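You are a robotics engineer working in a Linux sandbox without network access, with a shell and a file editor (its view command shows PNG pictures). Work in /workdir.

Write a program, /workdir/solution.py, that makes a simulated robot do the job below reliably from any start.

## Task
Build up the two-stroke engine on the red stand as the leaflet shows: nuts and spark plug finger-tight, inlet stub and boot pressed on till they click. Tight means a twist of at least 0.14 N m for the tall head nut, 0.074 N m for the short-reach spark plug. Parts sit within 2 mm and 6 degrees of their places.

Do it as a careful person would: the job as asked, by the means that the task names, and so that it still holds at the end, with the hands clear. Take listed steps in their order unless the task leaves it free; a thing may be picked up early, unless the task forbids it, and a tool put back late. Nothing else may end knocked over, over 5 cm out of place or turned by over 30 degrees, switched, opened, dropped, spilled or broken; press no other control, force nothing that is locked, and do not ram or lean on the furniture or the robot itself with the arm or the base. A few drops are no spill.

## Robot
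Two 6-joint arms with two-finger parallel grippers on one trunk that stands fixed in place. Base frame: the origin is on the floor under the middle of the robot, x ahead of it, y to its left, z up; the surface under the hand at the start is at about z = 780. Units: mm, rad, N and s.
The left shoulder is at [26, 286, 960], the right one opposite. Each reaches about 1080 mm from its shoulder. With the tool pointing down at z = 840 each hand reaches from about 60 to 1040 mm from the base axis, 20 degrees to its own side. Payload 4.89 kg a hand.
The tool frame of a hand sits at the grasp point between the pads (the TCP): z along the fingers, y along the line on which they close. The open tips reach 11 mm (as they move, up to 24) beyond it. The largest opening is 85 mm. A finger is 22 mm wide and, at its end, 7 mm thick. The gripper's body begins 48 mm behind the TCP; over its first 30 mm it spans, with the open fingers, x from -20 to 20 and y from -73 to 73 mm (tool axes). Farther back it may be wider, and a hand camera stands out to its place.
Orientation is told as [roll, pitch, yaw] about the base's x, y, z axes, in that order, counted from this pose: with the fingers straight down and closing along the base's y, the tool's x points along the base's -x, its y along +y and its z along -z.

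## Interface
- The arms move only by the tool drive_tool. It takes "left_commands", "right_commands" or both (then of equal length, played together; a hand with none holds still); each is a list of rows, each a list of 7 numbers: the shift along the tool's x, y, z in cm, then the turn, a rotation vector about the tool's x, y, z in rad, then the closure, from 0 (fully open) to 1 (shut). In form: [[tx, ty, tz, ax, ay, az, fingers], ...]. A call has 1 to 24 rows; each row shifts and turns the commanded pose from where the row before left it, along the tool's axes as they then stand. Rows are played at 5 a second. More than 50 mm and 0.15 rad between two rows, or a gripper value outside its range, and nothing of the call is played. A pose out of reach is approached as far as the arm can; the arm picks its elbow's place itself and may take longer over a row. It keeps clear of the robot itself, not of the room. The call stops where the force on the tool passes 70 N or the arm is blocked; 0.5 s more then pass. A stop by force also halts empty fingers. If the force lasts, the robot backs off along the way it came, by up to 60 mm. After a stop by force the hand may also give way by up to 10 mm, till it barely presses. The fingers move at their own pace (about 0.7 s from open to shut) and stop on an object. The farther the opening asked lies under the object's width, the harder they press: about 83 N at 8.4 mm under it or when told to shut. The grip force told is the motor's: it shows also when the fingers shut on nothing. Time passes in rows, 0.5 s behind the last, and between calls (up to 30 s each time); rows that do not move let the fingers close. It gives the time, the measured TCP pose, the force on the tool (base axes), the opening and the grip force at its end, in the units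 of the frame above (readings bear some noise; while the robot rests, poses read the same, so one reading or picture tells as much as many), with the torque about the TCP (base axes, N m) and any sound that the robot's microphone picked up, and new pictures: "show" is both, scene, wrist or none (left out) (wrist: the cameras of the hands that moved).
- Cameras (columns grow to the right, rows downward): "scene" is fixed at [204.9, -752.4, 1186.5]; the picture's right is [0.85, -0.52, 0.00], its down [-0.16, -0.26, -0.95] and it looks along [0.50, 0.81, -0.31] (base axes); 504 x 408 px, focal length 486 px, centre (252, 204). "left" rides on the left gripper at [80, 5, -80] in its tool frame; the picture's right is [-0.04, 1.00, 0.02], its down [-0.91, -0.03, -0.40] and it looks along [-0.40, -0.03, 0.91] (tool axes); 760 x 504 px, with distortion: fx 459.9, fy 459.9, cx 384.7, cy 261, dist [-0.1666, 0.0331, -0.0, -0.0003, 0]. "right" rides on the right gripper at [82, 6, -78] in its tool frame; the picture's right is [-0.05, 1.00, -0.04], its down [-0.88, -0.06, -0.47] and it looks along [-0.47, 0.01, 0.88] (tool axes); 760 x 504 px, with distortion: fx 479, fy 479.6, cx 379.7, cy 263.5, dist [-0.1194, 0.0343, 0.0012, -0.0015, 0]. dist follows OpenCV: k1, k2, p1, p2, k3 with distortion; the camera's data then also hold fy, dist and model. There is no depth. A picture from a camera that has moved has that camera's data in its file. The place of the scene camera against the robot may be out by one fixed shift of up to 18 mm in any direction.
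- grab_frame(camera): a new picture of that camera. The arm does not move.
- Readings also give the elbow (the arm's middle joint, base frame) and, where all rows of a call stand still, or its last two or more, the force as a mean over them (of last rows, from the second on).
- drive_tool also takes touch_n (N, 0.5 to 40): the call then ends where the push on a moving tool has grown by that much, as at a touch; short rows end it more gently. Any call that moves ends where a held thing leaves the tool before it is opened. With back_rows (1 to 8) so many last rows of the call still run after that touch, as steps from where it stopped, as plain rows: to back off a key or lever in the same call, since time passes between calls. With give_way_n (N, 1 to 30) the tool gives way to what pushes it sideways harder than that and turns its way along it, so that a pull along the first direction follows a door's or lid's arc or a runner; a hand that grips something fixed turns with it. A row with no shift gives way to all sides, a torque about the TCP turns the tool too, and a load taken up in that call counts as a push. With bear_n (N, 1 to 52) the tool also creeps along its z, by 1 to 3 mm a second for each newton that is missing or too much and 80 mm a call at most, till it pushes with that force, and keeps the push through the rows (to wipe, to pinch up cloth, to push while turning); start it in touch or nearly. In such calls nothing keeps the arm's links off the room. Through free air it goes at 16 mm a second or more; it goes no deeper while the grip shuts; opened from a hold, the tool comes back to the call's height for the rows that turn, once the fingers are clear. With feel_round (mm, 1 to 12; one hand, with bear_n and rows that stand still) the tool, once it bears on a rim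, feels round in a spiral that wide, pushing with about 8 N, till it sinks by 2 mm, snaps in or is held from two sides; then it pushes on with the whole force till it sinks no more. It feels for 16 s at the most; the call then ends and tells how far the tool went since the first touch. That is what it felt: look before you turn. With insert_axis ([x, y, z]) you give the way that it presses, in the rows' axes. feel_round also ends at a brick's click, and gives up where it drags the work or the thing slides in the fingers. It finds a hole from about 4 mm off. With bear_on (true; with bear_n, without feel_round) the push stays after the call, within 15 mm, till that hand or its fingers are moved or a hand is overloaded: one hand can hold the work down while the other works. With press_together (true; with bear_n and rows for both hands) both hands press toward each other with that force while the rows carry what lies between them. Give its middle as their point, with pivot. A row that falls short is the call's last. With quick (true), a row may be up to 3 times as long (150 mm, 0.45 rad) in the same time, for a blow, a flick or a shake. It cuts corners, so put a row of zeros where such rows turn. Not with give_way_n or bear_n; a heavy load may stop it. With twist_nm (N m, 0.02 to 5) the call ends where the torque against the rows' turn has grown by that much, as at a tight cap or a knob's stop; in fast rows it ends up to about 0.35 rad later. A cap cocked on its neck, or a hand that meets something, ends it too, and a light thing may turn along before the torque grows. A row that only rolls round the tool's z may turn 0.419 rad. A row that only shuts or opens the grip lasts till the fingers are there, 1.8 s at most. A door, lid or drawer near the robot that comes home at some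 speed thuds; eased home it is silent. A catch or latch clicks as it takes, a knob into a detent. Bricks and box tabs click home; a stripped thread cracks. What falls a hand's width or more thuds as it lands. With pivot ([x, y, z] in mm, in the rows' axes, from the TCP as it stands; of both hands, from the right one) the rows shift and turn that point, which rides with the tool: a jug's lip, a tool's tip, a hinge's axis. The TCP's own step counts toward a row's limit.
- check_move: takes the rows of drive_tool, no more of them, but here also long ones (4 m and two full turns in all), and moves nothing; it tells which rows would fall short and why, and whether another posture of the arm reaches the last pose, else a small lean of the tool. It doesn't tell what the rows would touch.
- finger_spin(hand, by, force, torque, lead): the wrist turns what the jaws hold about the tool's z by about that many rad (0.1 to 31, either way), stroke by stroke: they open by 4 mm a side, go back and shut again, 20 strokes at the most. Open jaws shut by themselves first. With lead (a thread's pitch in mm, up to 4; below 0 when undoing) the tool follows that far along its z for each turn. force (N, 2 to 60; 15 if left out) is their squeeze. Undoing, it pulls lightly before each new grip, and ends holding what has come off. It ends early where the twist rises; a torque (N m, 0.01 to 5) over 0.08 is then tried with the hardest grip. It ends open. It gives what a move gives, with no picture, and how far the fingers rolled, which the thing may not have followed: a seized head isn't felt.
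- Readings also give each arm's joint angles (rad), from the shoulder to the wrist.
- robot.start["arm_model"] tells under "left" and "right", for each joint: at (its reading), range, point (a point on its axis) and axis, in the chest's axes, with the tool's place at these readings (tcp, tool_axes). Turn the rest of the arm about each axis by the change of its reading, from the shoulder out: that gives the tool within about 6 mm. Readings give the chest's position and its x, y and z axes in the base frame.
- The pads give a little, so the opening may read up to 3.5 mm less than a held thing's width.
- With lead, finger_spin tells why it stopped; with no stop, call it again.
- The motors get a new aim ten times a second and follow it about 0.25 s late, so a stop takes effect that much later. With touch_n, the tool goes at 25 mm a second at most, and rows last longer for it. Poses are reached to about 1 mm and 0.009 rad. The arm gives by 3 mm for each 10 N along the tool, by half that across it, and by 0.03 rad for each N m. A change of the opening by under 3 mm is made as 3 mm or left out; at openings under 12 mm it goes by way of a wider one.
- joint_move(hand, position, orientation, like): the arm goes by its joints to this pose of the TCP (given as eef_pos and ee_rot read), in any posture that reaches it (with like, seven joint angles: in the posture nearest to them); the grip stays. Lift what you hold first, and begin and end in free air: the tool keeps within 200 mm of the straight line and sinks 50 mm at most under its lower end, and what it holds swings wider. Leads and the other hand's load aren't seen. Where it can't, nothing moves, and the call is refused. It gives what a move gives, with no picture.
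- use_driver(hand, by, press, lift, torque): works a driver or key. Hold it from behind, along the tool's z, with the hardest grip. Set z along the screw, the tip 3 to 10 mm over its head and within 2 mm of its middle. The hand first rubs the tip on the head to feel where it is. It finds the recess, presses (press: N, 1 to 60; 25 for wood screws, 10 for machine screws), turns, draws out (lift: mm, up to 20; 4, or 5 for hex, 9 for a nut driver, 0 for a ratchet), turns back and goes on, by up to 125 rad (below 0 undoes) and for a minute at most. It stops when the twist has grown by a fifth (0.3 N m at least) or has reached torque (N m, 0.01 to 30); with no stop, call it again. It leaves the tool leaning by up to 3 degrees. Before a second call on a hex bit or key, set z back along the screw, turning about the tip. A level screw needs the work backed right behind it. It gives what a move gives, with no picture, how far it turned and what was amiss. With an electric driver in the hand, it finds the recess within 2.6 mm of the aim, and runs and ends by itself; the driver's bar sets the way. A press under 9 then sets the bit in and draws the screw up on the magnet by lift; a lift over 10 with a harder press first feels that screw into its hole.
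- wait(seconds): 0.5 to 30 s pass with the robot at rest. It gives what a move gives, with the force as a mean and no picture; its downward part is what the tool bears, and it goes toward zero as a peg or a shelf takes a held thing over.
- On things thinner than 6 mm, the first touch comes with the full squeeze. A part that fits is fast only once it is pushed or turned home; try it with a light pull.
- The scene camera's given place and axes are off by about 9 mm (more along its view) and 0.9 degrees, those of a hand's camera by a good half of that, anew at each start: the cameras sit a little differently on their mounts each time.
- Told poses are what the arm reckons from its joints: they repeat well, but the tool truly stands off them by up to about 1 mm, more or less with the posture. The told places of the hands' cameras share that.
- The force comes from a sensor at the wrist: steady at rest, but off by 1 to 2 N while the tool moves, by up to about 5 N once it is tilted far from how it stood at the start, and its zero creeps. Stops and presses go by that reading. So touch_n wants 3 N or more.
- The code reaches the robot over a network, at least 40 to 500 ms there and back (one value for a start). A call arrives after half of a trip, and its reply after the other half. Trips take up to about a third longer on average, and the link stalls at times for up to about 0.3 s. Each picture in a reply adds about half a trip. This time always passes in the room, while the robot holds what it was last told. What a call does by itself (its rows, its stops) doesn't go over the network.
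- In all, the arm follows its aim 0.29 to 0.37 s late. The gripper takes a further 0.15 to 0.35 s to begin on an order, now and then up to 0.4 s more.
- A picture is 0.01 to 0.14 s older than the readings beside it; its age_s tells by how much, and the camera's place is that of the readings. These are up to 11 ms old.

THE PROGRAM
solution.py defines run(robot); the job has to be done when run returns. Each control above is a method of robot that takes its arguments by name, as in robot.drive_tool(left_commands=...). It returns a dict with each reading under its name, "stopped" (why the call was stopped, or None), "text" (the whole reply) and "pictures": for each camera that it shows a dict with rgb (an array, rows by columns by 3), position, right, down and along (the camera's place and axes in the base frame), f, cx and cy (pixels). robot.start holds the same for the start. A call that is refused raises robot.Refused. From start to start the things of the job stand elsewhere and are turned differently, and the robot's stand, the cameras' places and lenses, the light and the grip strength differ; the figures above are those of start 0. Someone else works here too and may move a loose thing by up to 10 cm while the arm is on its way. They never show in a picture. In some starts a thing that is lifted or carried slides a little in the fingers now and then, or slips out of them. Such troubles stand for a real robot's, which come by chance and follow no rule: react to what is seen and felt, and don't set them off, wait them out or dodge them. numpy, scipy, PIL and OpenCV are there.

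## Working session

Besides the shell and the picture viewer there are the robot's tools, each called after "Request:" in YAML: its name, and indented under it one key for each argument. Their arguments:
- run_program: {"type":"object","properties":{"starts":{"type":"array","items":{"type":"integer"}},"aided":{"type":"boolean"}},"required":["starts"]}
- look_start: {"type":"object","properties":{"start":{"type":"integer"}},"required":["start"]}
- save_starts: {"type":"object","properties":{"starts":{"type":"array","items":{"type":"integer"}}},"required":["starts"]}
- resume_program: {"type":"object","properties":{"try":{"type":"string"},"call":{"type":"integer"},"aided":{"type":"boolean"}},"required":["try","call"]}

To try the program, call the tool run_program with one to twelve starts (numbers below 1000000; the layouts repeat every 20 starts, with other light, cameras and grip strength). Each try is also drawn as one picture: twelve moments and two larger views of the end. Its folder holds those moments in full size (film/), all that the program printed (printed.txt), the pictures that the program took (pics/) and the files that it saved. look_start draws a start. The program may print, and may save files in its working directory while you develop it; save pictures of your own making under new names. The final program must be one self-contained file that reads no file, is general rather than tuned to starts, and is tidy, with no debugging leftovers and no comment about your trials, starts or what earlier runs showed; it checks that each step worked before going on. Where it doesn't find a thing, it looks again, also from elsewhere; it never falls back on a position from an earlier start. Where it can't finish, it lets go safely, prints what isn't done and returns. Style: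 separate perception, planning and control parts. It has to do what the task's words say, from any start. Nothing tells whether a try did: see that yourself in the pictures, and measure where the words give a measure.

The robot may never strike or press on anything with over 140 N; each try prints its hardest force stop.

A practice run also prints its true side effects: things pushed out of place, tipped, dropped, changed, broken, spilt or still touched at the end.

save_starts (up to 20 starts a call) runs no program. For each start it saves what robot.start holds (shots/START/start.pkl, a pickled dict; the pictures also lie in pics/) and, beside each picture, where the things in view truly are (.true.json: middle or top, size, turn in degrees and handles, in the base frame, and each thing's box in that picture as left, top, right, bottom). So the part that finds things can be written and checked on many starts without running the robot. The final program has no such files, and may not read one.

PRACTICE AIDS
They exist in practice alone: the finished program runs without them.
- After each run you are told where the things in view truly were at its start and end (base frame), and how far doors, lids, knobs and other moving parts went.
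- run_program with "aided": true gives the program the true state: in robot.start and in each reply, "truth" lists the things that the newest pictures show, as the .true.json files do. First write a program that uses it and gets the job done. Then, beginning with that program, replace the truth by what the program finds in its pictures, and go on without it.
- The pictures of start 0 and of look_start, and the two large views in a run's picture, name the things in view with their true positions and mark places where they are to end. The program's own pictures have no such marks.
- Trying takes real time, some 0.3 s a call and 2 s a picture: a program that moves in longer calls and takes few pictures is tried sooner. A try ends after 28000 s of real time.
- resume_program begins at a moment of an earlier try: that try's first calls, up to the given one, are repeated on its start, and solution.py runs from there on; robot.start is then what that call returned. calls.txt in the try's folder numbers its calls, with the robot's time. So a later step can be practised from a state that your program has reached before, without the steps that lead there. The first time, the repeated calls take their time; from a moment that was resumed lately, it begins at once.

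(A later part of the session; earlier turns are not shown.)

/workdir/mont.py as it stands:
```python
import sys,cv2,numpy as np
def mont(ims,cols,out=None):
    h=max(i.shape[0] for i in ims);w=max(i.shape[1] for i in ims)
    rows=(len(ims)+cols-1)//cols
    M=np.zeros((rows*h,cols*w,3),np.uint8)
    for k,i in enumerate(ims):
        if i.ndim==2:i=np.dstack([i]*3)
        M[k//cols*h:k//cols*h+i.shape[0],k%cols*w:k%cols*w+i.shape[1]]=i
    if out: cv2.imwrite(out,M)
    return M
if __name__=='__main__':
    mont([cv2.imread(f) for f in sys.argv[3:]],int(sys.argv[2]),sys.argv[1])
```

```bash
cd /workdir && cat src/a_geometry.py src/b_camera.py src/c_shapes.py
```

```text
"""Builds up the top end of a two-stroke engine with two arms.

The file has five parts: geometry, perception, planning, control and the job itself.
Lengths are in mm and angles in rad, in the robot's base frame unless told otherwise.
"""
from dataclasses import dataclass, field, replace
from functools import cached_property

import cv2
import numpy as np
from scipy import ndimage
from scipy.optimize import least_squares
from scipy.sparse import coo_matrix
from scipy.sparse.csgraph import connected_components
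from scipy.spatial.transform import Rotation

# =====================================================================================
# Geometry
# =====================================================================================

UP = np.array([0.0, 0.0, 1.0])
FLAT = np.array([1.0, 1.0, 0.0])
FINGERS_DOWN = np.diag([-1.0, 1.0, -1.0])


def norm(v):
    return np.linalg.norm(v, axis=-1)


def unit(v):
    v = np.asarray(v, float)
    return v / np.maximum(norm(v), 1e-12)[..., None]


def turn(vector):
    return Rotation.from_rotvec(vector).as_matrix()


def turn_z(angle):
    c, s = np.cos(angle), np.sin(angle)
    return np.array([[c, -s, 0.0], [s, c, 0.0], [0.0, 0.0, 1.0]])


def turn_y(angle):
    c, s = np.cos(angle), np.sin(angle)
    return np.array([[c, 0.0, s], [0.0, 1.0, 0.0], [-s, 0.0, c]])


def turn_vector(matrix):
    return Rotation.from_matrix(matrix).as_rotvec()


def turn_between(a, b):
    """The shortest rotation that takes direction a to direction b."""
    axis = np.cross(a, b)
    return turn(unit(axis) * np.arctan2(norm(axis), np.dot(a, b)))


def wrap(angle, period=2 * np.pi):
    return (angle + period / 2) % period - period / 2


def heading(v):
    return np.arctan2(v[1], v[0])


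def at_height(p, z):
    return np.array([p[0], p[1], z], float)


def tool_axes(yaw, lean=0.0):
    """Tool orientation whose fingers lean by `lean` from straight down toward the heading `yaw`."""
    return turn_z(yaw) @ turn_y(-lean) @ FINGERS_DOWN


@dataclass
class Pose:
    """A rigid frame with a uniform scale."""
    p: np.ndarray
    R: np.ndarray = field(default_factory=lambda: np.eye(3))
    scale: float = 1.0

    def __call__(self, points):
        return np.asarray(points, float) @ self.R.T * self.scale + self.p

    def __matmul__(self, other):
        return Pose(self(other.p), self.R @ other.R, self.scale * other.scale)

    def inverse(self):
        return Pose(-self.R.T @ self.p / self.scale, self.R.T, 1 / self.scale)

    def shifted(self, by):
        return Pose(self.p + by, self.R, self.scale)

    @property
    def yaw(self):
        return heading(self.R[:, 0])

    @property
    def axis(self):
        return self.R[:, 2]

    @property
    def tilt(self):
        return np.arccos(np.clip(self.R[2, 2], -1, 1))


# =====================================================================================
# Perception: cameras
# =====================================================================================

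class Mount:
    """How a hand camera truly sits, relative to the place that the robot tells for it."""

    def __init__(self):
        self.error = Pose(np.zeros(3))


class View:
    """One picture with its camera model."""

    def __init__(self, picture, mount):
        self.rgb = np.ascontiguousarray(picture["rgb"], np.uint8)
        self.mount = mount
        axes = np.array([picture["right"], picture["down"], picture["along"]], float).T
        self.told = Pose(np.array(picture["position"], float), Rotation.from_matrix(axes).as_matrix())
        self.focal = np.array([picture["f"], picture.get("fy", picture["f"])], float)
        self.centre = np.array([picture["cx"], picture["cy"]], float)
        self.dist = np.array(picture.get("dist", np.zeros(5)), float)
        self.free = np.ones(self.rgb.shape[:2], np.uint8)
        self._grains = {}

    @property
    def pose(self):
        return self.told @ self.mount.error

    @cached_property
    def tones(self):
        """Brightness and two colour contrasts, relative to the brightness round about."""
        r, g, b = np.moveaxis(cv2.GaussianBlur(self.rgb.astype(np.float32), (0, 0), 0.7), 2, 0)
        grey = (r + g + b) / 3
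        return np.dstack([grey, r - g, (r + g) / 2 - b]) / (cv2.blur(grey, (41, 41)) + 20)[..., None]

    @cached_property
    def edges(self):
        """Thin edges, as the cosine and sine of twice their normal's angle, times how clear they are."""
        dx, dy = (cv2.Sobel(self.tones, cv2.CV_32F, *order, scale=0.125) for order in ((1, 0), (0, 1)))
        doubled = np.sum((dx + 1j * dy) ** 2, 2)
        power, angle = np.abs(doubled), np.angle(doubled) / 2
        pixels = np.dstack(np.meshgrid(np.arange(dx.shape[1]), np.arange(dx.shape[0])))
        normal = np.dstack([np.cos(angle), np.sin(angle)])
        crest = (power >= sample(power, pixels + normal)) & (power > sample(power, pixels - normal))
        doubled *= crest * self.free / (power + 0.05 ** 2)
        return np.dstack([doubled.real, doubled.imag])

    def grain(self, blur):
        """The edges, smeared over so many pixels."""
        if blur not in self._grains:
            smeared = cv2.GaussianBlur(self.edges, (0, 0), blur) * (2.5 * blur)
            self._grains = {blur: smeared / np.maximum(norm(smeared), 1)[..., None]}
        return self._grains[blur]

    def project(self, points):
        pose = self.pose
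        q = (np.asarray(points, float) - pose.p) @ pose.R
        depth = np.maximum(q[..., 2], 1.0)
        x, y = q[..., 0] / depth, q[..., 1] / depth
        k1, k2, p1, p2, k3 = self.dist
        r2 = np.minimum(x * x + y * y, 2.0)
        radial = 1 + r2 * (k1 + r2 * (k2 + r2 * k3))
        u = x * radial + 2 * p1 * x * y + p2 * (r2 + 2 * x * x)
        v = y * radial + p1 * (r2 + 2 * y * y) + 2 * p2 * x * y
        return np.stack([u, v], -1) * self.focal + self.centre

    def camera_rays(self, pixels):
        seen = (np.asarray(pixels, float).reshape(-1, 1, 2) - self.centre) / self.focal
        flat = cv2.undistortPointsIter(seen, np.eye(3), self.dist, None, None, (cv2.TERM_CRITERIA_COUNT, 30, 0))
        return unit(np.c_[flat[:, 0], np.ones(len(flat))])

    def on_level(self, pixels, z):
        """Where the rays through these pixels meet the level plane at height z."""
        pose = self.pose
        rays = self.camera_rays(pixels) @ pose.R.T
        return pose.p + rays * ((z - pose.p[2]) / rays[:, 2:])

    def sees(self, pixels):
        """Which pixels lie inside the picture and are not covered by the hand."""
        return sample(self.free, pixels, cv2.INTER_NEAREST, cv2.BORDER_CONSTANT) > 0


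def sample(image, pixels, how=cv2.INTER_LINEAR, border=cv2.BORDER_REPLICATE):
    pixels = np.asarray(pixels, np.float32)
    grid = pixels if pixels.ndim == 3 else pixels.reshape(-1, 1, 2)
    values = cv2.remap(image, grid, None, how, borderMode=border)
    return values.reshape(pixels.shape[:-1] + image.shape[2:])


def feature_tracks(views):
    """Points seen in several views, as arrays of (track number, view number, ray in the camera)."""
    sift = cv2.SIFT_create(1500, contrastThreshold=0.012)
    rays, descriptors = [], []
    for view in views:
        grey = cv2.cvtColor(view.rgb, cv2.COLOR_RGB2GRAY)
        keys, described = sift.detectAndCompute(grey, cv2.erode(view.free, np.ones((15, 15))))
        small = [i for i, key in enumerate(keys) if key.size < 14]
        rays.append(view.camera_rays(np.array([keys[i].pt for i in small]) - 0.25))
        descriptors.append(described[small])
    first = np.cumsum([0] + [len(r) for r in rays])
    links = []
    for a in range(len(views)):
        for b in range(a):
            matches = cv2.BFMatcher().knnMatch(descriptors[a], descriptors[b], k=2)
            pairs = np.array([(m.queryIdx, m.trainIdx) for m, n in matches if m.distance < 0.75 * n.distance], int)
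            pairs = pairs.reshape(-1, 2)
            one, two = views[a].pose, views[b].pose
            across = unit(np.cross(rays[a][pairs[:, 0]] @ one.R.T, rays[b][pairs[:, 1]] @ two.R.T))
            links.append(pairs[np.abs(across @ (one.p - two.p)) < 30] + first[[a, b]])
    links = np.vstack(links)
    graph = coo_matrix((np.ones(len(links)), links.T), shape=(first[-1], first[-1]))
    track = connected_components(graph, directed=False)[1]
    owner = np.repeat(np.arange(len(views)), np.diff(first))
    counts = np.zeros((track.max() + 1, len(views)), int)
    np.add.at(counts, (track, owner), 1)
    keep = ((counts.max(1) == 1) & (counts.sum(1) > 1))[track]
    return track[keep], owner[keep], np.vstack(rays)[keep]


def triangulate(track, origins, rays):
    across = np.eye(3) - rays[:, :, None] * rays[:, None, :]
    lhs = np.tile(np.eye(3) * 1e-9, (track.max() + 1, 1, 1))
    rhs = np.zeros((track.max() + 1, 3, 1))
    np.add.at(lhs, track, across)
    np.add.at(rhs, track, across @ origins[:, :, None])
    return np.linalg.solve(lhs, rhs)[track, :, 0]


def calibrate(views):
    """Sets the views' mount so that their rays meet. Returns the points seen and their spread in pixels."""
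    track, owner, rays = feature_tracks(views)
    places = np.array([view.told.p for view in views])
    axes = np.array([view.told.R for view in views])

    def misses(x, use):
        origins = (places + axes @ x[:3])[owner[use]]
        world = np.einsum("nij,nj->ni", (axes @ turn(x[3:] / 500))[owner[use]], rays[use])
        points = triangulate(track[use], origins, world)
        return (unit(points - origins) - world) * views[0].focal[0], points

    x = np.zeros(6)
    every = np.ones(len(track), bool)
    for limit, softness in ((25, 2.0), (4, 0.7), (1.8, 0.4)):
        miss, points = misses(x, every)
        wrong = (norm(miss) > limit) | (np.abs(points[:, 2] - 860) > 160)
        use = ~np.isin(track, track[wrong])
        x = least_squares(lambda x: np.r_[misses(x, use)[0].ravel(), x / 50], x, loss="soft_l1", f_scale=softness).x
    views[0].mount.error = Pose(x[:3], turn(x[3:] / 500))
    miss, points = misses(x, use)
    return points, np.median(norm(miss))


# =====================================================================================
# Perception: shapes of the parts, at nominal size, with the origin at the foot of the axis
# =====================================================================================

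def disc(diameter, x=0.0, y=0.0, sides=None):
    sides = sides or int(np.clip(4 * round(diameter / 3), 16, 48))
    angles = (np.arange(sides) + 0.5) * 2 * np.pi / sides
    return np.c_[np.cos(angles), np.sin(angles)] * diameter / 2 / np.cos(np.pi / sides) + [x, y]


def slab(width, depth, radius=0.0, x=0.0, y=0.0):
    """Outline of a rectangle with rounded corners."""
    outline = []
    for k, corner in enumerate([(1, 1), (-1, 1), (-1, -1), (1, -1)]):
        angles = np.pi / 2 * (k + np.linspace(0, 1, 3 + int(radius / 3) if radius else 1))
        middle = np.multiply(corner, [width / 2 - radius, depth / 2 - radius])
        outline.append(middle + radius * np.c_[np.cos(angles), np.sin(angles)])
    return np.vstack(outline) + [x, y]


class Shape:
    """A body made of convex prisms, with the edges that a camera can see on it."""

    def __init__(self, spacing=2.0, detail=50):
        self.spacing, self.detail = spacing, detail
        self.planes = []
        self.edges = np.zeros((0, 4, 3))        # place, tangent and the two faces' normals
        self.sharp = np.zeros(0, bool)
        self.skin = np.zeros((0, 3))

    def _along(self, a, b):
        count = max(1, int(round(norm(b - a) / self.spacing)))
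        return a + np.outer((np.arange(count) + 0.5) / count, b - a)

    def _edge(self, a, b, one, other, sharp):
        rows = [(p, unit(b - a), one, other) for p in self._along(a, b)]
        self.edges = np.concatenate([self.edges, rows])
        self.sharp = np.r_[self.sharp, [sharp] * len(rows)]

    def solid(self, outline, low, high, shows="top sides bottom", frame=Pose(np.zeros(3)), taper=1.0):
        """Adds a prism. `shows` names those of its edges that stand out in a picture."""
        middle = outline.mean(0)
        foot = frame(np.c_[outline, np.full(len(outline), low)])
        top = frame(np.c_[middle + (outline - middle) * taper, np.full(len(outline), high)])
        walls = unit(np.cross(np.roll(foot, -1, 0) - foot, top - foot))
        normals = np.vstack([walls, frame.axis, -frame.axis])
        self.planes.append((normals, np.sum(normals * np.vstack([foot, top[0], foot[0]]), 1)))
        for i, wall in enumerate(walls):
            j = (i + 1) % len(walls)
            lines = {"top": (top[i], top[j], frame.axis, True),
                     "bottom": (foot[i], foot[j], -frame.axis, True),
                     "sides": (foot[i], top[i], walls[i - 1], wall @ walls[i - 1] < 0.3)}
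            for name, (a, b, beside, sharp) in lines.items():
                self.skin = np.vstack([self.skin, a, self._along(a, b)])
                if name in shows:
                    self._edge(a, b, wall, beside, sharp)
        return self

    def mark(self, outline, z, facing=1, frame=Pose(np.zeros(3))):
        """Adds an outline that lies in a face, such as the rim of a hole."""
        ring = frame(np.c_[outline, np.full(len(outline), z)])
        for a, b in zip(ring, np.roll(ring, -1, 0)):
            self._edge(a, b, facing * frame.axis, facing * frame.axis, True)
        return self

    def join(self, other, frame=Pose(np.zeros(3))):
        """Adds another shape of the same scale."""
        for normals, offsets in other.planes:
            self.planes.append((normals @ frame.R.T, offsets + normals @ frame.R.T @ frame.p))
        edges = other.edges @ frame.R.T
        edges[:, 0] += frame.p
        self.edges, self.sharp = np.concatenate([self.edges, edges]), np.r_[self.sharp, other.sharp]
        self.skin = np.vstack([self.skin, frame(other.skin)])
        return self

    def hides(self, points, eye, margin=-0.25):
        """Which points the body covers, seen from eye."""
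        hidden = np.zeros(len(points), bool)
        sight = unit(eye - points)
        for normals, offsets in self.planes:
            rate = sight @ normals.T
            rate[np.abs(rate) < 1e-9] = 1e-9
            meet = (offsets + margin - points @ normals.T) / rate
            enter = np.where(rate < 0, meet, 0).max(1)
            hidden |= np.maximum(enter, 0) < np.where(rate > 0, meet, np.inf).min(1)
        return hidden

    def outline_from(self, eye, most=2000):
        """Places and tangents of the edges that are visible from eye."""
        facing = np.einsum("nij,nj->ni", self.edges[:, 2:], eye - self.edges[:, 0]) > 0
        edges = self.edges[np.where(self.sharp, facing.any(1), facing[:, 0] != facing[:, 1])]
        edges = edges[np.linspace(0, len(edges) - 1, min(most, len(edges))).round().astype(int)]
        edges = edges[~self.hides(edges[:, 0], eye)]
        return edges[:, 0], edges[:, 1]

    def distance(self, points):
        """A lower bound of each point's distance from the body, below zero inside it."""
        return np.min([(points @ normals.T - offsets).max(-1) for normals, offsets in self.planes], 0)


STUDS = np.array([(-28.0, -28.0), (28.0, 28.0), (28.0, -28.0), (-28.0, 28.0)])   # dowels go on the first two
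INLET = np.array([74.0, 0.0, 80.0])
DECK_Z, STUD_TOP_Z = 92.0, 190.0
FACING_FRONT = Pose(np.zeros(3), turn([np.pi / 2, 0, 0]))


def crankcase_shape():
    shape = Shape(3.0, 130)
    shape.solid(slab(210, 150, 0, 14), 0, 12, "top")
    shape.solid(slab(82, 82, 13), 12, DECK_Z, "top").mark(disc(47.4), DECK_Z)
    shape.solid(disc(40), DECK_Z, 116.6, "top sides")
    shape.solid(slab(44, 50, 1, INLET[0]), 25, INLET[2], "top").mark(slab(25.5, 31.5, 1, INLET[0]), INLET[2])
    shape.solid(slab(160, 50, 0, 25), 25, 56, "")
    shape.solid(disc(56, 0, 45), -66, -41, "", FACING_FRONT).solid(disc(13, 0, 45), 41, 66, "", FACING_FRONT)
    for k, (x, y) in enumerate(STUDS):
        shape.solid(disc(5.6, x, y), DECK_Z, 174, "sides").solid(disc(6, x, y), 174, STUD_TOP_Z, "top sides")
        if k < 2:
            shape.mark(disc(10.3, x, y), DECK_Z)
    return shape


def plate_shape(side, radius, height, hole, bore, bevel=0.0):
    shape = Shape().solid(slab(side, side, radius), 0, height - bevel, "top").mark(disc(bore), height)
    for x, y in STUDS:
        shape.mark(disc(hole, x, y), height)
    return shape


def barrel_shape():
    shape = plate_shape(84, 13, 79, 10.3, 40.4, 1.1)
    shape.solid(disc(27, 0, 37.5), 42, 55, "top sides", FACING_FRONT).mark(disc(20, 0, 37.5), 55, 1, FACING_FRONT)
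    return shape.solid(slab(48, 14, 0, 0, 37.5), 50, 55, frame=FACING_FRONT)


def head_shape():
    shape = Shape().solid(slab(84, 84, 14), 0, 8, "top")
    for x, y in STUDS:
        shape.solid(disc(16, x, y), 8, 16, "top").mark(disc(7, x, y), 16)
    shape.solid(disc(23), 8, 11.2, "top").mark(disc(14.7), 11.2)
    fins = [(25, x, y) for x in (-29, 29) for y in (-14, -7, 0, 7, 14)]
    fins += [(29, 0, side * y) for side in (-1, 1) for y in (21, 28, 35, 40.6)]
    for length, x, y in fins:
        shape.solid(slab(length, 2, 0, x, y), 8, 23.6, "top")
    return shape


def reed_shape():
    shape = Shape().solid(slab(40, 46, 5), 25, 29, "top bottom")
    shape.solid(disc(21.7), 29, 40, "top sides").mark(disc(17), 40)
    wedge = np.array([(-2.0, 0.0), (2.0, 0.0), (12.0, 25.0), (-12.0, 25.0)])
    return shape.solid(wedge, -15, 15, frame=FACING_FRONT)


def tube_shape(outer, inner, height, spacing):
    return Shape(spacing).solid(disc(outer), 0, height).mark(disc(inner), height).mark(disc(inner), 0, -1)


def nut_shape():
    shape = Shape(1.2).solid(disc(14), 0, 1.3).solid(disc(12, sides=6), 1.3, 20, "top sides")
    return shape.mark(disc(6), 20).mark(disc(6), 0, -1)


def plug_shape():
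    shape = Shape(1.2).solid(disc(13.6), 0, 10.3, "sides bottom").solid(disc(20), 10.3, 18, "sides bottom")
    shape.solid(disc(20.8, sides=6), 18, 27).solid(disc(13), 27, 52, "sides")
    return shape.solid(disc(13), 52, 54, "sides", taper=0.55).solid(disc(6), 54, 61, "top sides")


def boot_shape():
    shape = Shape().solid(disc(21), 0, 26, "sides bottom").mark(disc(13), 0, -1)
    shape.solid(disc(21), 26, 29, "sides", taper=0.88).solid(disc(18.5), 29, 42, "sides")
    return shape.solid(disc(18.5), 42, 44, "top sides", taper=0.8)


SHAPES = {
    "crankcase": crankcase_shape(),
    "reed block": reed_shape(),
    "inlet stub": tube_shape(30.7, 22.4, 32, 2.0),
    "dowel": tube_shape(10, 6.6, 14, 1.5),
    "base gasket": plate_shape(76, 10, 1.2, 10.6, 49),
    "barrel": barrel_shape(),
    "head gasket": plate_shape(76, 10, 0.8, 7, 41.5),
    "head": head_shape(),
    "washer": Shape().solid(disc(15), 0, 1.6, "top").mark(disc(6.8), 1.6),
    "nut": nut_shape(),
    "spark plug": plug_shape(),
    "boot": boot_shape(),
}


OPEN = 85.0


def tip_reach(width):
    """How far the fingertips stand out beyond the TCP at this opening."""
    return np.interp(width, [0, 8, 15, 30, 50, 70, 85], [23.8, 24.2, 24.2, 23.4, 20.7, 16.2, 10.6])


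def finger_boxes(width):
    """The finger on the tool's +y side, as boxes of (half width, y from, y to, z from, z to)."""
    face, tip = width / 2, tip_reach(width)
    return [(11, face, face + 7.5, tip - 38, tip), (8, face + 7, face + 14, tip - 38, tip - 4),
            (14, face + 3, face + 31, tip - 62, tip - 38), (20, 0, face + 31, -78, -48)]


def mask_hand(view, tool, width):
    """Marks the part of the picture that the fingers cover."""
    for half, near, far, back, tip in finger_boxes(width)[:3]:
        corners = np.array([(x, y, z) for x in (-half, half) for y in (near, far) for z in (back, tip)])
        for side in (1, -1):
            pixels = view.project(tool(corners * [1, side, 1]))
            cv2.fillConvexPoly(view.free, cv2.convexHull(pixels.round().astype(np.int32)), 0)
    view.free = cv2.erode(view.free, np.ones((7, 7)))
```

```bash
cd /workdir && cat src/d_fit.py src/e_search.py src/f_plan.py src/g_arm.py
```

```text
# =====================================================================================
# Perception: laying shapes over pictures
# =====================================================================================

def visible_edges(shape, pose, view, covers=()):
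    """The shape's edge points in a view: places on the shape, pixels and normals in the picture."""
    points, tangents = shape.outline_from(pose.inverse()(view.pose.p))
    pixels = view.project(pose(points))
    step = view.project(pose(points + 0.5 * tangents)) - pixels
    keep = view.sees(pixels) & (norm(step) > 0.15 * np.median(norm(step)))
    for body, place in covers:
        inside = place.inverse()
        keep &= ~body.hides(inside(pose(points)), inside(view.pose.p), 0.5)
    return points[keep], pixels[keep], unit(step[keep])[:, ::-1] * [1, -1]


def edge_offsets(view, pixels, normals, reach):
    """For each point, the distance along its normal to the most fitting edge, and how clear that is (0 to 1)."""
    steps = np.arange(-reach - 1, reach + 1.01, 0.5)
    line = pixels[:, None] + steps[None, :, None] * normals[:, None]
    along = (normals[:, ::-1] * [1, -1])[:, None]
    before, at, after = (sample(view.tones, line + k * along) for k in (-1, 0, 1))
    mean = (before + at + after) / 3
    across = np.sum((mean[:, 2:] - mean[:, :-2]) ** 2, 2)
    askew = np.sum((after - before) ** 2, 2)[:, 1:-1] / 4
    slope = np.sqrt(np.maximum(across - 3 * askew, 0))
    peak = (slope[:, 1:-1] >= slope[:, :-2]) & (slope[:, 1:-1] > slope[:, 2:])
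    clarity = peak * slope[:, 1:-1] ** 2 / (slope[:, 1:-1] ** 2 + 0.04 ** 2)
    best = np.argmax(clarity * slope[:, 1:-1] ** 0.3 * np.exp(-0.5 * (steps[2:-2] / reach) ** 2), 1)
    rows = np.arange(len(best))
    a, b, c = (np.sqrt(across[rows, best + k]) for k in range(3))
    return steps[best + 2] + 0.5 * np.clip((c - a) / (2 * (2 * b - a - c) + 1e-9), -1, 1), clarity[rows, best]


def support(shape, pose, views, covers=(), sharpness=0.9):
    """The share (0 to 1) of the shape's visible edges that the pictures bear out."""
    scores = [np.zeros(8)]
    for view in views:
        _, pixels, normals = visible_edges(shape, pose, view, covers)
        if len(pixels):
            offsets, clarity = edge_offsets(view, pixels, normals, 2.0)
            scores.append(clarity * np.exp(-0.5 * (offsets / sharpness) ** 2))
    return float(np.concatenate(scores).mean())


def nudged(pose, x, about):
    """The pose shifted by x[:3], and turned by x[3:6] and scaled by exp(x[6]) about a point of its own."""
    R, scale = turn(x[3:6]) @ pose.R, pose.scale * np.exp(x[6])
    return Pose(pose(about) + x[:3] - R @ about * scale, R, scale)


def fit(shape, guess, views, shift=5.0, rise=2.0, tilt=0.0, yaw=0.2, size=0.0, covers=(), reaches=(6, 4, 3, 2, 2)):
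    """Moves the shape from a guessed pose onto the pictures' edges. The keywords tell how unsure the guess is."""
    doubt = np.array([shift, shift, rise, tilt, tilt, yaw, size]) + 1e-7
    about = shape.edges[:, 0].mean(0)
    x = np.zeros(7)
    for reach in reaches:
        pose = nudged(guess, x, about)
        slopes, offsets, weights = [np.zeros((1, 7))], [[0.0]], [[0.0]]
        for view in views:
            points, pixels, normals = visible_edges(shape, pose, view, covers)
            if len(points):
                offset, clarity = edge_offsets(view, pixels, normals, reach)
                world = pose(points)
                pull = np.einsum("knj,nj->nk", view.project(world + 0.1 * np.eye(3)[:, None]) - pixels, normals) / 0.1
                arm = world - pose(about)
                slopes.append(np.c_[pull, np.cross(arm, pull), np.sum(arm * pull, 1)])
                offsets.append(offset)
                weights.append(clarity)
        slopes, offsets, weights = np.vstack(slopes) * doubt, np.concatenate(offsets), np.concatenate(weights)
        step = np.zeros(7)
        for softness in np.array([1.0, 0.6, 0.4, 0.3, 0.25]) * reach:
            weighted = slopes.T * (weights / (1 + ((offsets - slopes @ step) / softness) ** 2) ** 2)
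            step = np.linalg.solve(weighted @ slopes + 2 * np.eye(7), weighted @ offsets - 2 * x / doubt)
        x += step * doubt
    return nudged(guess, x, about)


# =====================================================================================
# Perception: finding things
# =====================================================================================

def grid(low, high, step, levels):
    xs, ys = (np.arange(a, b + step / 2, step) for a, b in zip(low[:2], high[:2]))
    return np.stack(np.meshgrid(xs, ys, levels), -1).reshape(-1, 3)


def sweep(shape, stances, places, views, step, count):
    """Tries every stance at every place, and returns the best few poses, no two of them close together."""
    scores = np.zeros((len(places), len(stances)))
    seen = np.full(len(places), 0.7)
    tiles = np.unique((places[:, :2] - places[:, :2].min(0)) // 130, axis=0, return_inverse=True)[1].ravel()
    for view in views:
        grain = view.grain(round(max(1.0, 0.6 * step * view.focal[0] / norm(places.mean(0) - view.pose.p)), 1))
        inside = view.sees(view.project(places))
        seen += inside
        for tile in np.unique(tiles[inside]):
            members = np.flatnonzero(inside & (tiles == tile))
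            middle = places[members].mean(0)
            for k, stance in enumerate(stances):
                points, tangents = shape.outline_from(stance.inverse()(view.pose.p - middle), shape.detail)
                points, ahead = stance(points), stance(points + tangents)
                angles = 2 * heading((view.project(middle + ahead) - view.project(middle + points)).T)
                found = sample(grain, view.project(places[members, None] + points))
                scores[members, k] -= (found[..., 0] @ np.cos(angles) + found[..., 1] @ np.sin(angles)) / len(points)
    best, rating = scores.argmax(1), scores.max(1) / seen
    poses = []
    while len(poses) < count and rating.max() > 0:
        k = rating.argmax()
        poses.append(stances[best[k]].shifted(places[k]))
        poses[-1].rating = rating[k]
        rating[norm(places - places[k]) < 2.5 * step] = 0
    return poses


# =====================================================================================
# Planning: what an arm can reach
# =====================================================================================

class Linkage:
    """The arm's geometry, for the posture with the elbow up in which it starts."""

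    def __init__(self, model, chest):
        points, axes = np.array(model["point"], float), np.array(model["axis"], float)
        self.base = points[0] + chest
        self.offset = (points[6] - points[0]) @ axes[1]
        self.hand = abs((np.array(model["tcp"]) - points[5]) @ axes[6])
        self.wrist = abs((points[6] - points[5]) @ axes[5])
        self.span = norm(points[3] - points[0]) + norm(points[4] - points[3])

    def neutral(self, p, axis):
        """The tool's axes with the last joint at zero, the normal of the arm's plane and the forearm's end."""
        centre = p - self.hand * axis
        out = (centre - self.base) * FLAT
        normal = turn_z(heading(out) - np.arcsin(np.clip(self.offset / norm(out), -1, 1)))[:, 1]
        x = unit(np.cross(normal, axis))
        return np.array([x, np.cross(axis, x), axis]).T, normal, centre + self.wrist * x - self.offset * normal

    def roll(self, pose):
        return heading(self.neutral(pose.p, pose.axis)[0].T @ pose.R[:, 0])

    def reaches(self, pose):
        _, normal, forearm_end = self.neutral(pose.p, pose.axis)
        return (170 < norm(forearm_end - self.base) < self.span - 20 and abs(normal @ pose.axis) < 0.85
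                and abs(self.roll(pose)) < 2.9)

    def between(self, start, goal, step):
        """Poses along a straight line on which the last joint turns within its range."""
        swing = turn_vector(turn_between(start.axis, goal.axis))
        first, last = self.roll(start), self.roll(goal)
        count = int(np.ceil(max(norm(goal.p - start.p) / step, np.hypot(norm(swing), last - first) / 0.12, 1)))
        poses = []
        for share in np.arange(1, count + 1) / count:
            p = start.p + share * (goal.p - start.p)
            axes = self.neutral(p, turn(share * swing) @ start.axis)[0]
            poses.append(Pose(p, axes @ turn_z(first + share * (last - first))))
        return poses


# =====================================================================================
# Control: one arm
# =====================================================================================

class Arm:
    def __init__(self, robot, side):
        self.robot, self.side = robot, side
        self.mount = Mount()
        self.linkage = Linkage(robot.start["arm_model"][side], robot.start["chest position"])
        self.reply = robot.start
        self.asked_width = min(self.width, OPEN)

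    def reading(self, name):
        return np.array(self.reply[f"{self.side}_{name}"], float)

    @property
    def pose(self):
        return Pose(self.reading("eef_pos"), Rotation.from_euler("xyz", self.reading("ee_rot")).as_matrix() @ FINGERS_DOWN)

    @property
    def width(self):
        return float(self.reading("width"))

    def rows(self, start, goal, step=45.0, angle=0.14):
        """Rows that carry the tool along a straight line."""
        spin, shift = turn_vector(start.R.T @ goal.R), goal.p - start.p
        count = int(np.ceil(max(norm(shift) / step, norm(spin) / angle, 1)))
        return [[*((start.R @ turn(spin * k / count)).T @ shift / count / 10), *(spin / count), self.closure]
                for k in range(count)]

    @property
    def closure(self):
        return 1 - self.asked_width / OPEN

    def still(self, count):
        return [[0.0] * 6 + [self.closure]] * count

    def drive(self, rows, **options):
        """Plays the rows. Returns why they were stopped, or None."""
        for first in range(0, len(rows), 24):
            commands = np.array(rows[first:first + 24], float).tolist()
            self.reply = self.robot.drive_tool(**{f"{self.side}_commands": commands}, **options)
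            if self.reply["stopped"]:
                break
        return self.reply["stopped"]

    def move(self, *goals, step=45.0, rest=1, **options):
        rows, at = [], self.pose
        for goal in goals:
            rows += self.rows(at, goal, step) + self.still(rest)
            at = goal
        return self.drive(rows, **options)

    def swing(self, *goals, step=45.0):
        """Moves through free air, turning the hand the way that its last joint allows."""
        rows, at = [], self.pose
        for goal in goals:
            for pose in self.linkage.between(at, goal, step):
                rows += self.rows(at, pose, 49.0, 0.148)
                at = pose
            rows += self.still(1)
        return self.drive(rows)

    def grip(self, width):
        self.asked_width = float(np.clip(width, 0, OPEN))
        self.drive(self.still(1))

    def picture(self):
        view = View(self.robot.grab_frame(camera=self.side)["pictures"][self.side], self.mount)
        mask_hand(view, self.pose, self.width)
        return view
```

```bash
cd /workdir && cat dev/dbg.py dev/x0.py dev/data.py dev/t3.py dev/base.py
```

```text
# ---- development helpers
import pickle, json
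np.set_printoptions(precision=2,suppress=True,linewidth=200)
LOG=[]
def show(a,t='',full=False):
    L=a.reply;d=a.side
    print(t,L['time_s'],L[d+'_eef_pos'],L[d+'_ee_rot'],'F',L[d+'_force'],'T',L[d+'_wrist_torque'],'w',L[d+'_width'],L[d+'_finger_force'],(L['stopped'] or '')[:75])
    x=' | '.join(l for l in L['text'].split('\n') if not l.startswith(('left','right','chest','time_s','stopped in row')))
    if x: print('   TEXT',x)
def pp(t,p): print(t,p.p,'yaw %.2f tilt %.2f s %.4f'%(np.degrees(p.yaw),np.degrees(p.tilt),p.scale))
def snap(a,tag='',**kw):
    v=a.picture(); v.tool=a.pose
    LOG.append(dict(tag=tag,side=a.side,tool=(a.pose.p,a.pose.R),width=a.width,**kw)); pickle.dump(LOG,open('log.pkl','wb'))
    a.cam=a.pose.inverse()@v.pose
    return v
def look(a,target,yaw,lean,dist,tag=''):
    R=tool_axes(yaw,lean)
    a.swing(Pose(np.array(target,float)-R@a.cam(unit([0,-0.15,1])*dist),R))
    return snap(a,tag)
MODEL={'left': {'at': [0.24784, 0.07941, 0.00017, 1.49261, 1.57237, 1.56992, 0.24662], 'range': [[-2.96706, 2.96706], [-1.65806, 1.95477], [0.0, 0.0], [0.03491, 2.86234], [-1.15192, 4.76475], [-2.96706, 2.96706], [-3.05433, 3.05433]], 'point': [[60.0, 420.0, 0.0], [26.1, 286.2, 0.0], [26.1, 286.2, 0.0], [91.0, 404.9, 423.7], [471.0, 308.8, 423.2], [439.8, 185.7, 423.2], [536.8, 161.1, 323.2]], 'axis': [[0.0, 0.0, -1.0], [0.2453, 0.9694, 0.0], [0.0, 0.0, 0.0], [0.2453, 0.9694, 0.0], [-0.2453, -0.9694, 0.0], [0.9695, -0.2453, 0.0004], [-0.0002, 0.0009, 1.0]], 'slides': [False, False, False, False, False, False, False], 'tcp': [536.8, 160.9, 181.2], 'tool_axes': [[-1.0, 0.0011, -0.0002], [0.0011, 1.0, -0.0009], [0.0002, -0.0009, -1.0]]}, 'right': {'at': [-0.26302, -0.01204, 0.0, 1.53833, 1.52594, 1.57132, -0.26354], 'range': [[-2.96706, 2.96706], [-1.65806, 1.95477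], [0.0, 0.0], [0.03491, 2.86234], [-1.15192, 4.76475], [-2.96706, 2.96706], [-3.05433, 3.05433]], 'point': [[60.0, -420.0, 0.0], [95.9, -286.7, 0.0], [95.9, -286.7, 0.0], [56.9, -411.9, 425.0], [435.0, -513.7, 442.4], [468.0, -391.1, 442.4], [564.5, -417.1, 342.4]], 'axis': [[0.0, 0.0, 1.0], [0.26, 0.9656, 0.0], [0.0, 0.0, 0.0], [0.26, 0.9656, 0.0], [-0.26, -0.9656, 0.0], [-0.9656, 0.26, 0.0004], [-0.0005, -0.0005, -1.0]], 'slides': [False, False, False, False, False, False, False], 'tcp': [564.5, -417.2, 200.3], 'tool_axes': [[-1.0, -0.0006, 0.0005], [-0.0006, 1.0, -0.0005], [-0.0005, -0.0005, -1.0]]}}
def arms(robot):
    robot.start.setdefault('arm_model',MODEL)
    out=[]
    for s in ('left','right'):
        a=Arm(robot,s)
        pic=(robot.start.get('pictures') or {}).get(s)
        if pic is None: snap(a,'init')
        else: a.cam=a.pose.inverse()@View(pic,a.mount).pose
        out.append(a)
    return out
def tr(a,*names):
    for t in a.robot.grab_frame(camera=a.side).get('truth',[]):
        if t['name'].startswith(names): print('   TRUE',t['name'],t['centre'],t.get('yaw'),t.get('tilt'),t.get('foot_top_z'))
    LOG.append(dict(tag='truth',side=a.side,tool=(a.pose.p,a.pose.R),width=a.width)); pickle.dump(LOG,open('log.pkl','wb'))
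CAL0={'right':([-2.136, 2.876, -7.143],[0.001668, -0.000711, -0.004118]),'left':([3.497, -7.458, 10.053],[0.006438, 0.002906, 0.005642])}
S=0.945
ENG={'right':Pose(np.array([636.26,33.43,780.]),turn_z(np.radians(-81.81)),S),'left':Pose(np.array([636.5,32.97,780.1]),turn_z(np.radians(-81.95)),S)}
def setup(robot):
    L,R=arms(robot)
    for a in (L,R):
        p,r=CAL0[a.side]; a.mount.error=Pose(np.array(p),turn(r)); a.cam=a.cam@a.mount.error
    return L,R
def P(x,y,z,yaw=0): return Pose(np.array([x,y,z],float),turn_z(np.radians(yaw)),S)
def travel(a,goal,z=1060):
    p=a.pose
    a.swing(Pose(at_height(p.p,max(z,p.p[2])),p.R),Pose(at_height(goal.p,max(z,goal.p[2])),goal.R),goal)
def settle(a,goal,n=3):
    for k in range(n):
        e=goal.p-a.pose.p
        if norm(e[:2])<0.35: break
        a.move(goal,rest=0)
    print('  settle',k,goal.p-a.pose.p,turn_vector(goal.R@a.pose.R.T)*1000); assert norm(goal.p-a.pose.p)<3, a.reply['text']
def locate(a,name,g,yaw,dist=210):
    R=tool_axes(yaw,-0.75); c=g([0,0,10])
    travel(a,Pose(c-R@a.cam(unit([0,-0.15,1])*dist),R))
    V=[look(a,c,yaw,l,dist,'loc '+name) for l in (-0.75,0.0)]
    f=fit(SHAPES[name],g,V,tilt=0.02,reaches=(9,6,4,3,2,2)); pp('located '+name,f); print('   support',support(SHAPES[name],f,V))
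    return f
def inhand(a,name,held,tag='held'):
    a.drive(a.still(1))
    v=snap(a,tag+' '+name); g=a.pose@held
    f=fit(SHAPES[name],g,[v],shift=1.5,rise=0.3,tilt=0.01,yaw=0.05,reaches=(9,6,4,3,2,2))
    LOG[-1]['fit']=(name,f.p,f.R,f.scale); pickle.dump(LOG,open('log.pkl','wb'))
    h=a.pose.inverse()@f; print('  in hand',held.p,'->',h.p,np.degrees(turn_vector(h.R@held.R.T)),support(SHAPES[name],f,[v]))
    return h
def pick(a,name,f,yaw,at,w,open_w,squeeze=3,z=1060):
    goal=Pose(f(at)+UP*tip_reach(w),tool_axes(yaw))
    a.asked_width=min(open_w,85)
    a.swing(goal.shifted(UP*60)); a.move(goal.shifted(UP*6),step=15); settle(a,goal.shifted(UP*6))
    a.move(goal,step=3,touch_n=5); show(a,'down')
    a.grip(w-squeeze); show(a,'grip',1)
    held=a.pose.inverse()@f
    a.move(Pose(at_height(a.pose.p,z),a.pose.R),step=25); show(a,'up')
    return inhand(a,name,held)
def put(a,name,held,seat,entry,depth,feel=8):
    """entry: height above the seat at which the part meets the rim"""
    goal=seat.shifted(UP*(entry+4))@held.inverse()
    travel(a,goal.shifted(UP*15)); a.move(goal,step=8); settle(a,goal)
    held=inhand(a,name,held,'over')
    a.move(a.pose.shifted(-UP*(4+depth)),step=1.5,touch_n=4,rest=0); show(a,'touch',1)
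    h=lambda:(a.pose@held).p-seat.p
    print('  off seat',h())
    if h()[2]>entry-2:
        a.drive(a.still(3),bear_n=feel,feel_round=3); show(a,'feel',1); print('  off seat',h())
    return held,h
def built():
    return Shape().join(SHAPES['crankcase']).join(SHAPES['reed block'],Pose(INLET-[0,0,25.])).join(SHAPES['inlet stub'],Pose(INLET+[0,0,4.])).join(SHAPES['barrel'],Pose(UP*80.2)).join(SHAPES['head'],Pose(UP*160))
def refit(a,g,views=((0.3,-0.7),(0.9,0.3))):
    c=g([0,0,170]); R=tool_axes(*views[0]); travel(a,Pose(c-R@a.cam(unit([0,-0.15,1])*240),R))
    V=[look(a,c,y,l,240,'loc eng') for y,l in views]; B=built()
    f=fit(B,g,V,rise=0.5); pp('engine',f); print(support(B,f,V)); return f
def lying(R,name,c,mid,tilts=(90,)):
    travel(R,Pose(c+UP*200,tool_axes(0)))
    V=[look(R,c,0,l,200,'loc '+name) for l in (-0.75,0.0)]
    sh=SHAPES[name]; C=[]
    for a in np.arange(0,6.28,0.3):
      for t in tilts:
        A=turn_z(a)@turn_y(np.radians(t)); g=Pose(c-A@[0,0,mid*S],A,S)
        f=fit(sh,g,V,shift=4,rise=2,yaw=0.3,tilt=0.1,reaches=(12,9,6,4,3,2,2)); C.append((support(sh,f,V),f))
    C.sort(key=lambda c:-c[0])
    for s,f in C[:4]: print(round(s,2),f.p,f.axis)
    f=C[0][1]; LOG[-1]['fit']=(name,f.p,f.R,f.scale); LOG[-2]['fit']=LOG[-1]['fit']
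    return f
def picklying(R,name,f,at,deep,w,squeeze,lean=-0.5):
    A=tool_axes(heading(f.axis),lean); goal=Pose(f([0,0,at])-A@[0,0,24.2-deep],A); print('reach',R.linkage.reaches(goal),R.linkage.roll(goal))
    R.asked_width=w+10; R.swing(goal.shifted(UP*60)); R.move(goal.shifted(UP*12),step=15); settle(R,goal.shifted(UP*12)); R.move(goal,step=3,touch_n=5); show(R,'down')
    R.grip(w-squeeze); show(R,'grip'); held=R.pose.inverse()@f
    R.move(R.pose.shifted(UP*60),step=20); show(R,'up'); return inhand(R,name,held)
def upright(held,foot,yaw):
    A=turn_between(held.axis,UP); A=turn_z(yaw-heading(A[:,2]))@A
    return Pose(foot-A@held.p,A)
import glob,pickle,sys,os,time,json
sys.path.insert(0,'/workdir')
from mont import mont
for f in sorted(glob.glob('/workdir/src/*.py')): exec(compile(open(f).read(),f,'exec'))
np.set_printoptions(precision=2,suppress=True,linewidth=170)
def survey(s):
    d=[x for x in glob.glob(f'/workdir/runs/00[567]_start{s}')][0]
    L=pickle.load(open(d+'/log.pkl','rb')); fs=sorted(glob.glob(d+'/pics/*.png'))[3:]
    M={'left':Mount(),'right':Mount()}; out=[]
    for e,f in zip(L['log'],fs):
        assert e['side'] in f
        v=View(dict(e['cam'],rgb=cv2.imread(f)[:,:,::-1]),M[e['side']]); v.tag=e['tag']; v.side=e['side']; v.read=e['read']; v.target=e['target']
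        v.tool=Pose(np.array(e['read'][v.side+'_eef_pos']),Rotation.from_euler('xyz',e['read'][v.side+'_ee_rot']).as_matrix()@FINGERS_DOWN)
        if 'mask_hand' in globals(): mask_hand(v,v.tool,85)
        out.append(v)
    cf=f'/workdir/dev/cal/{s}.pkl'
    if os.path.exists(cf):
        for k,(p,R) in pickle.load(open(cf,'rb')).items(): M[k].error=Pose(p,R)
    return out,L['truth']
def scale_of(T):
    nom={'finn':(84,97,79),'gree':(76,76),'cyli':(84,84,24),'reed':(40,46,40),'rubb':(31,31,32)}
    a=np.array([(x,n) for t in T for x,n in zip(t.get('size',()),nom.get(t['name'][:4],()))]); return a[:,0]@a[:,1]/(a[:,1]@a[:,1])
def rect(v,pose,z,x0,x1,y0,y1,k=4,grid=10):
    X,Y=np.meshgrid(np.arange(x0,x1,1/k),np.arange(y1,y0,-1/k))
    im=sample(v.rgb,v.project(pose(np.dstack([X,Y,X*0+z]))),cv2.INTER_CUBIC,cv2.BORDER_CONSTANT)[:,:,::-1].copy()
    for x in range(-300,300,grid):
        for y in range(-300,300,grid): cv2.circle(im,(int((x-x0)*k),int((y1-y)*k)),2 if x==0 or y==0 else 1,(0,255,0) if x*y else (255,0,0),-1)
    return im
def tpose(T,name,i=0):
    t=[t for t in T if t['name'].startswith(name)][i]
    return Pose(np.array([*t['centre'][:2],t['foot_top_z'][0]]),turn_z(np.radians(t['yaw'])),scale_of(T))
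def runview(f,mount):
    return View(dict(json.load(open(f+'.json')),rgb=cv2.imread(f+'.png')[:,:,::-1]),mount)
def overlay(v,items,k=2,half=None,covers=(),centre=None,gain=1):
    im=cv2.resize(v.rgb[:,:,::-1],None,fx=k,fy=k,interpolation=cv2.INTER_CUBIC); allp=[]
    if gain!=1: im=cv2.convertScaleAbs(im,alpha=gain)
    for sh,po in items:
        sh=SHAPES[sh] if isinstance(sh,str) else sh
        _,px,n=visible_edges(sh,po,v,covers); allp.append(v.project(po(sh.edges[:,0].mean(0))))
        if not len(px): continue
        o,c=edge_offsets(v,px,n,2.)
        for p,g in zip(px,c*np.exp(-.5*o*o/.81)): cv2.circle(im,tuple(np.round(((p+.5)*k-.5)*8).astype(int)),7,(0,255,0) if g>.4 else (255,0,255),-1,cv2.LINE_AA,3)
    if half:
        c=(np.mean(allp,0) if centre is None else v.project(centre))*k
        im=cv2.warpAffine(im,np.array([[1,0,round(half-c[0])],[0,1,round(half-c[1])]],float),(2*half,2*half))
    return im
def label(im,t,y=14):
    im=np.ascontiguousarray(im); cv2.putText(im,str(t),(3,y),0,.45,(0,0,0),3); cv2.putText(im,str(t),(3,y),0,.45,(255,255,255),1); return im
def loadrun(d,cal=None,skip=3):
    d=glob.glob(f'/workdir/runs/{d}')[0]
    L=pickle.load(open(d+'/log.pkl','rb')); fs=sorted(f for f in glob.glob(d+'/pics/*.png') if 'scene' not in f and '/000_' not in f)
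    fs.sort(key=lambda f:int(os.path.basename(f).split('_')[0]))
    M={'left':Mount(),'right':Mount()}; out=[]
    for k,(p,r) in (cal or {}).items(): M[k].error=Pose(np.array(p),turn(r))
    for e,f in zip(L,fs[-len(L):]):
        assert e['side'] in f
        v=runview(f[:-4],M[e['side']]); v.tag=e['tag']; v.side=e['side']; v.tool=Pose(*e['tool']); v.width=e['width']; v.e=e; v.file=f
        mask_hand(v,v.tool,v.width); out.append(v)
    return out
CAL0={'right':([-2.136, 2.876, -7.143],[0.001668, -0.000711, -0.004118]),'left':([3.497, -7.458, 10.053],[0.006438, 0.002906, 0.005642])}
from data import *
V=loadrun(sys.argv[1],CAL0)
ims=[]
for v in V:
    if v.tag.startswith(('init')) or v.tag.startswith('loc') and 'fit' not in v.e and v not in V[-2:]: continue
    it=[(v.e['fit'][0],Pose(*v.e['fit'][1:]))] if 'fit' in v.e else []
    c=v.tool([0,0,25]) if v.tag[:3] not in('end','loc') and v.side!=(sys.argv+[''])[3] else v.pose(unit([0,-0.15,1])*260)
    ims.append(label(overlay(v,it,float(sys.argv[2]),150,centre=c,gain=1.3),v.tag))
mont(ims,5,'/workdir/v/a.png')
import numpy as np, cv2, pickle, json
from scipy.spatial.transform import Rotation as Rot
R0=np.diag([-1.,1.,-1.])
def unit(v):
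    v=np.asarray(v,float); return v/np.linalg.norm(v)
def rv(v): return Rot.from_rotvec(v).as_matrix()
def rz(a): return rv([0,0,a])
def down(yaw): return rz(yaw)@R0
class H:
    def __init__(s,robot,side):
        s.r=robot; s.side=side; s.last=robot.start; s.g=1-s.last[side+'_width']/85.
        s.g=min(max(s.g,0),1)
        pic=robot.start['pictures'].get(side) if robot.start.get('pictures') else None
        if pic is None: pic=s.snap()
        p,R=s.pose()
        s.cR=R.T@np.array([pic['right'],pic['down'],pic['along']]).T; s.cp=R.T@(np.array(pic['position'])-p)
    def pose(s):
        return np.array(s.last[s.side+'_eef_pos'],float), Rot.from_euler('xyz',s.last[s.side+'_ee_rot']).as_matrix()@R0
    def rows(s,p1,R1,step=45,rstep=0.14,p=None,R=None):
        if p is None: p,R=s.pose()
        if R1 is None: R1=R
        w=Rot.from_matrix(R.T@R1).as_rotvec(); d=np.asarray(p1,float)-p
        n=int(max(1,np.ceil(np.linalg.norm(d)/step),np.ceil(np.linalg.norm(w)/rstep)))
        out=[]
        for i in range(n):
            out.append([*map(float,(R@rv(w*i/n)).T@d/n/10),*map(float,w/n),float(s.g)])
        return out
    def drive(s,rows,**kw):
        for i in range(0,len(rows),24):
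            s.last=s.r.drive_tool(**{s.side+'_commands':rows[i:i+24]},**kw)
            if s.last['stopped']: print('STOP',s.last['stopped']); break
        return s.last
    def go(s,p,R=None,step=45,rstep=0.14,**kw):
        return s.drive(s.rows(p,R,step,rstep),**kw)
    def grip(s,w):
        s.g=float(np.clip(1-w/85.,0,1)); return s.drive([[0,0,0,0,0,0,s.g]])
    def snap(s,cam=None):
        s.fr=s.r.grab_frame(camera=cam or s.side); return s.fr['pictures'][cam or s.side]
    def look(s,target,R,dist):
        c=np.asarray(target,float)-R@s.cR@unit([0,-0.15,1])*dist
        s.go(c-R@s.cp,R); return s.snap()
    def show(s,t=''):
        L=s.last;d=s.side
        print(t,L['time_s'],L[d+'_eef_pos'],L[d+'_ee_rot'],'F',L[d+'_force'],'T',L[d+'_wrist_torque'],'w',L[d+'_width'],L[d+'_finger_force'],L['stopped'])
```

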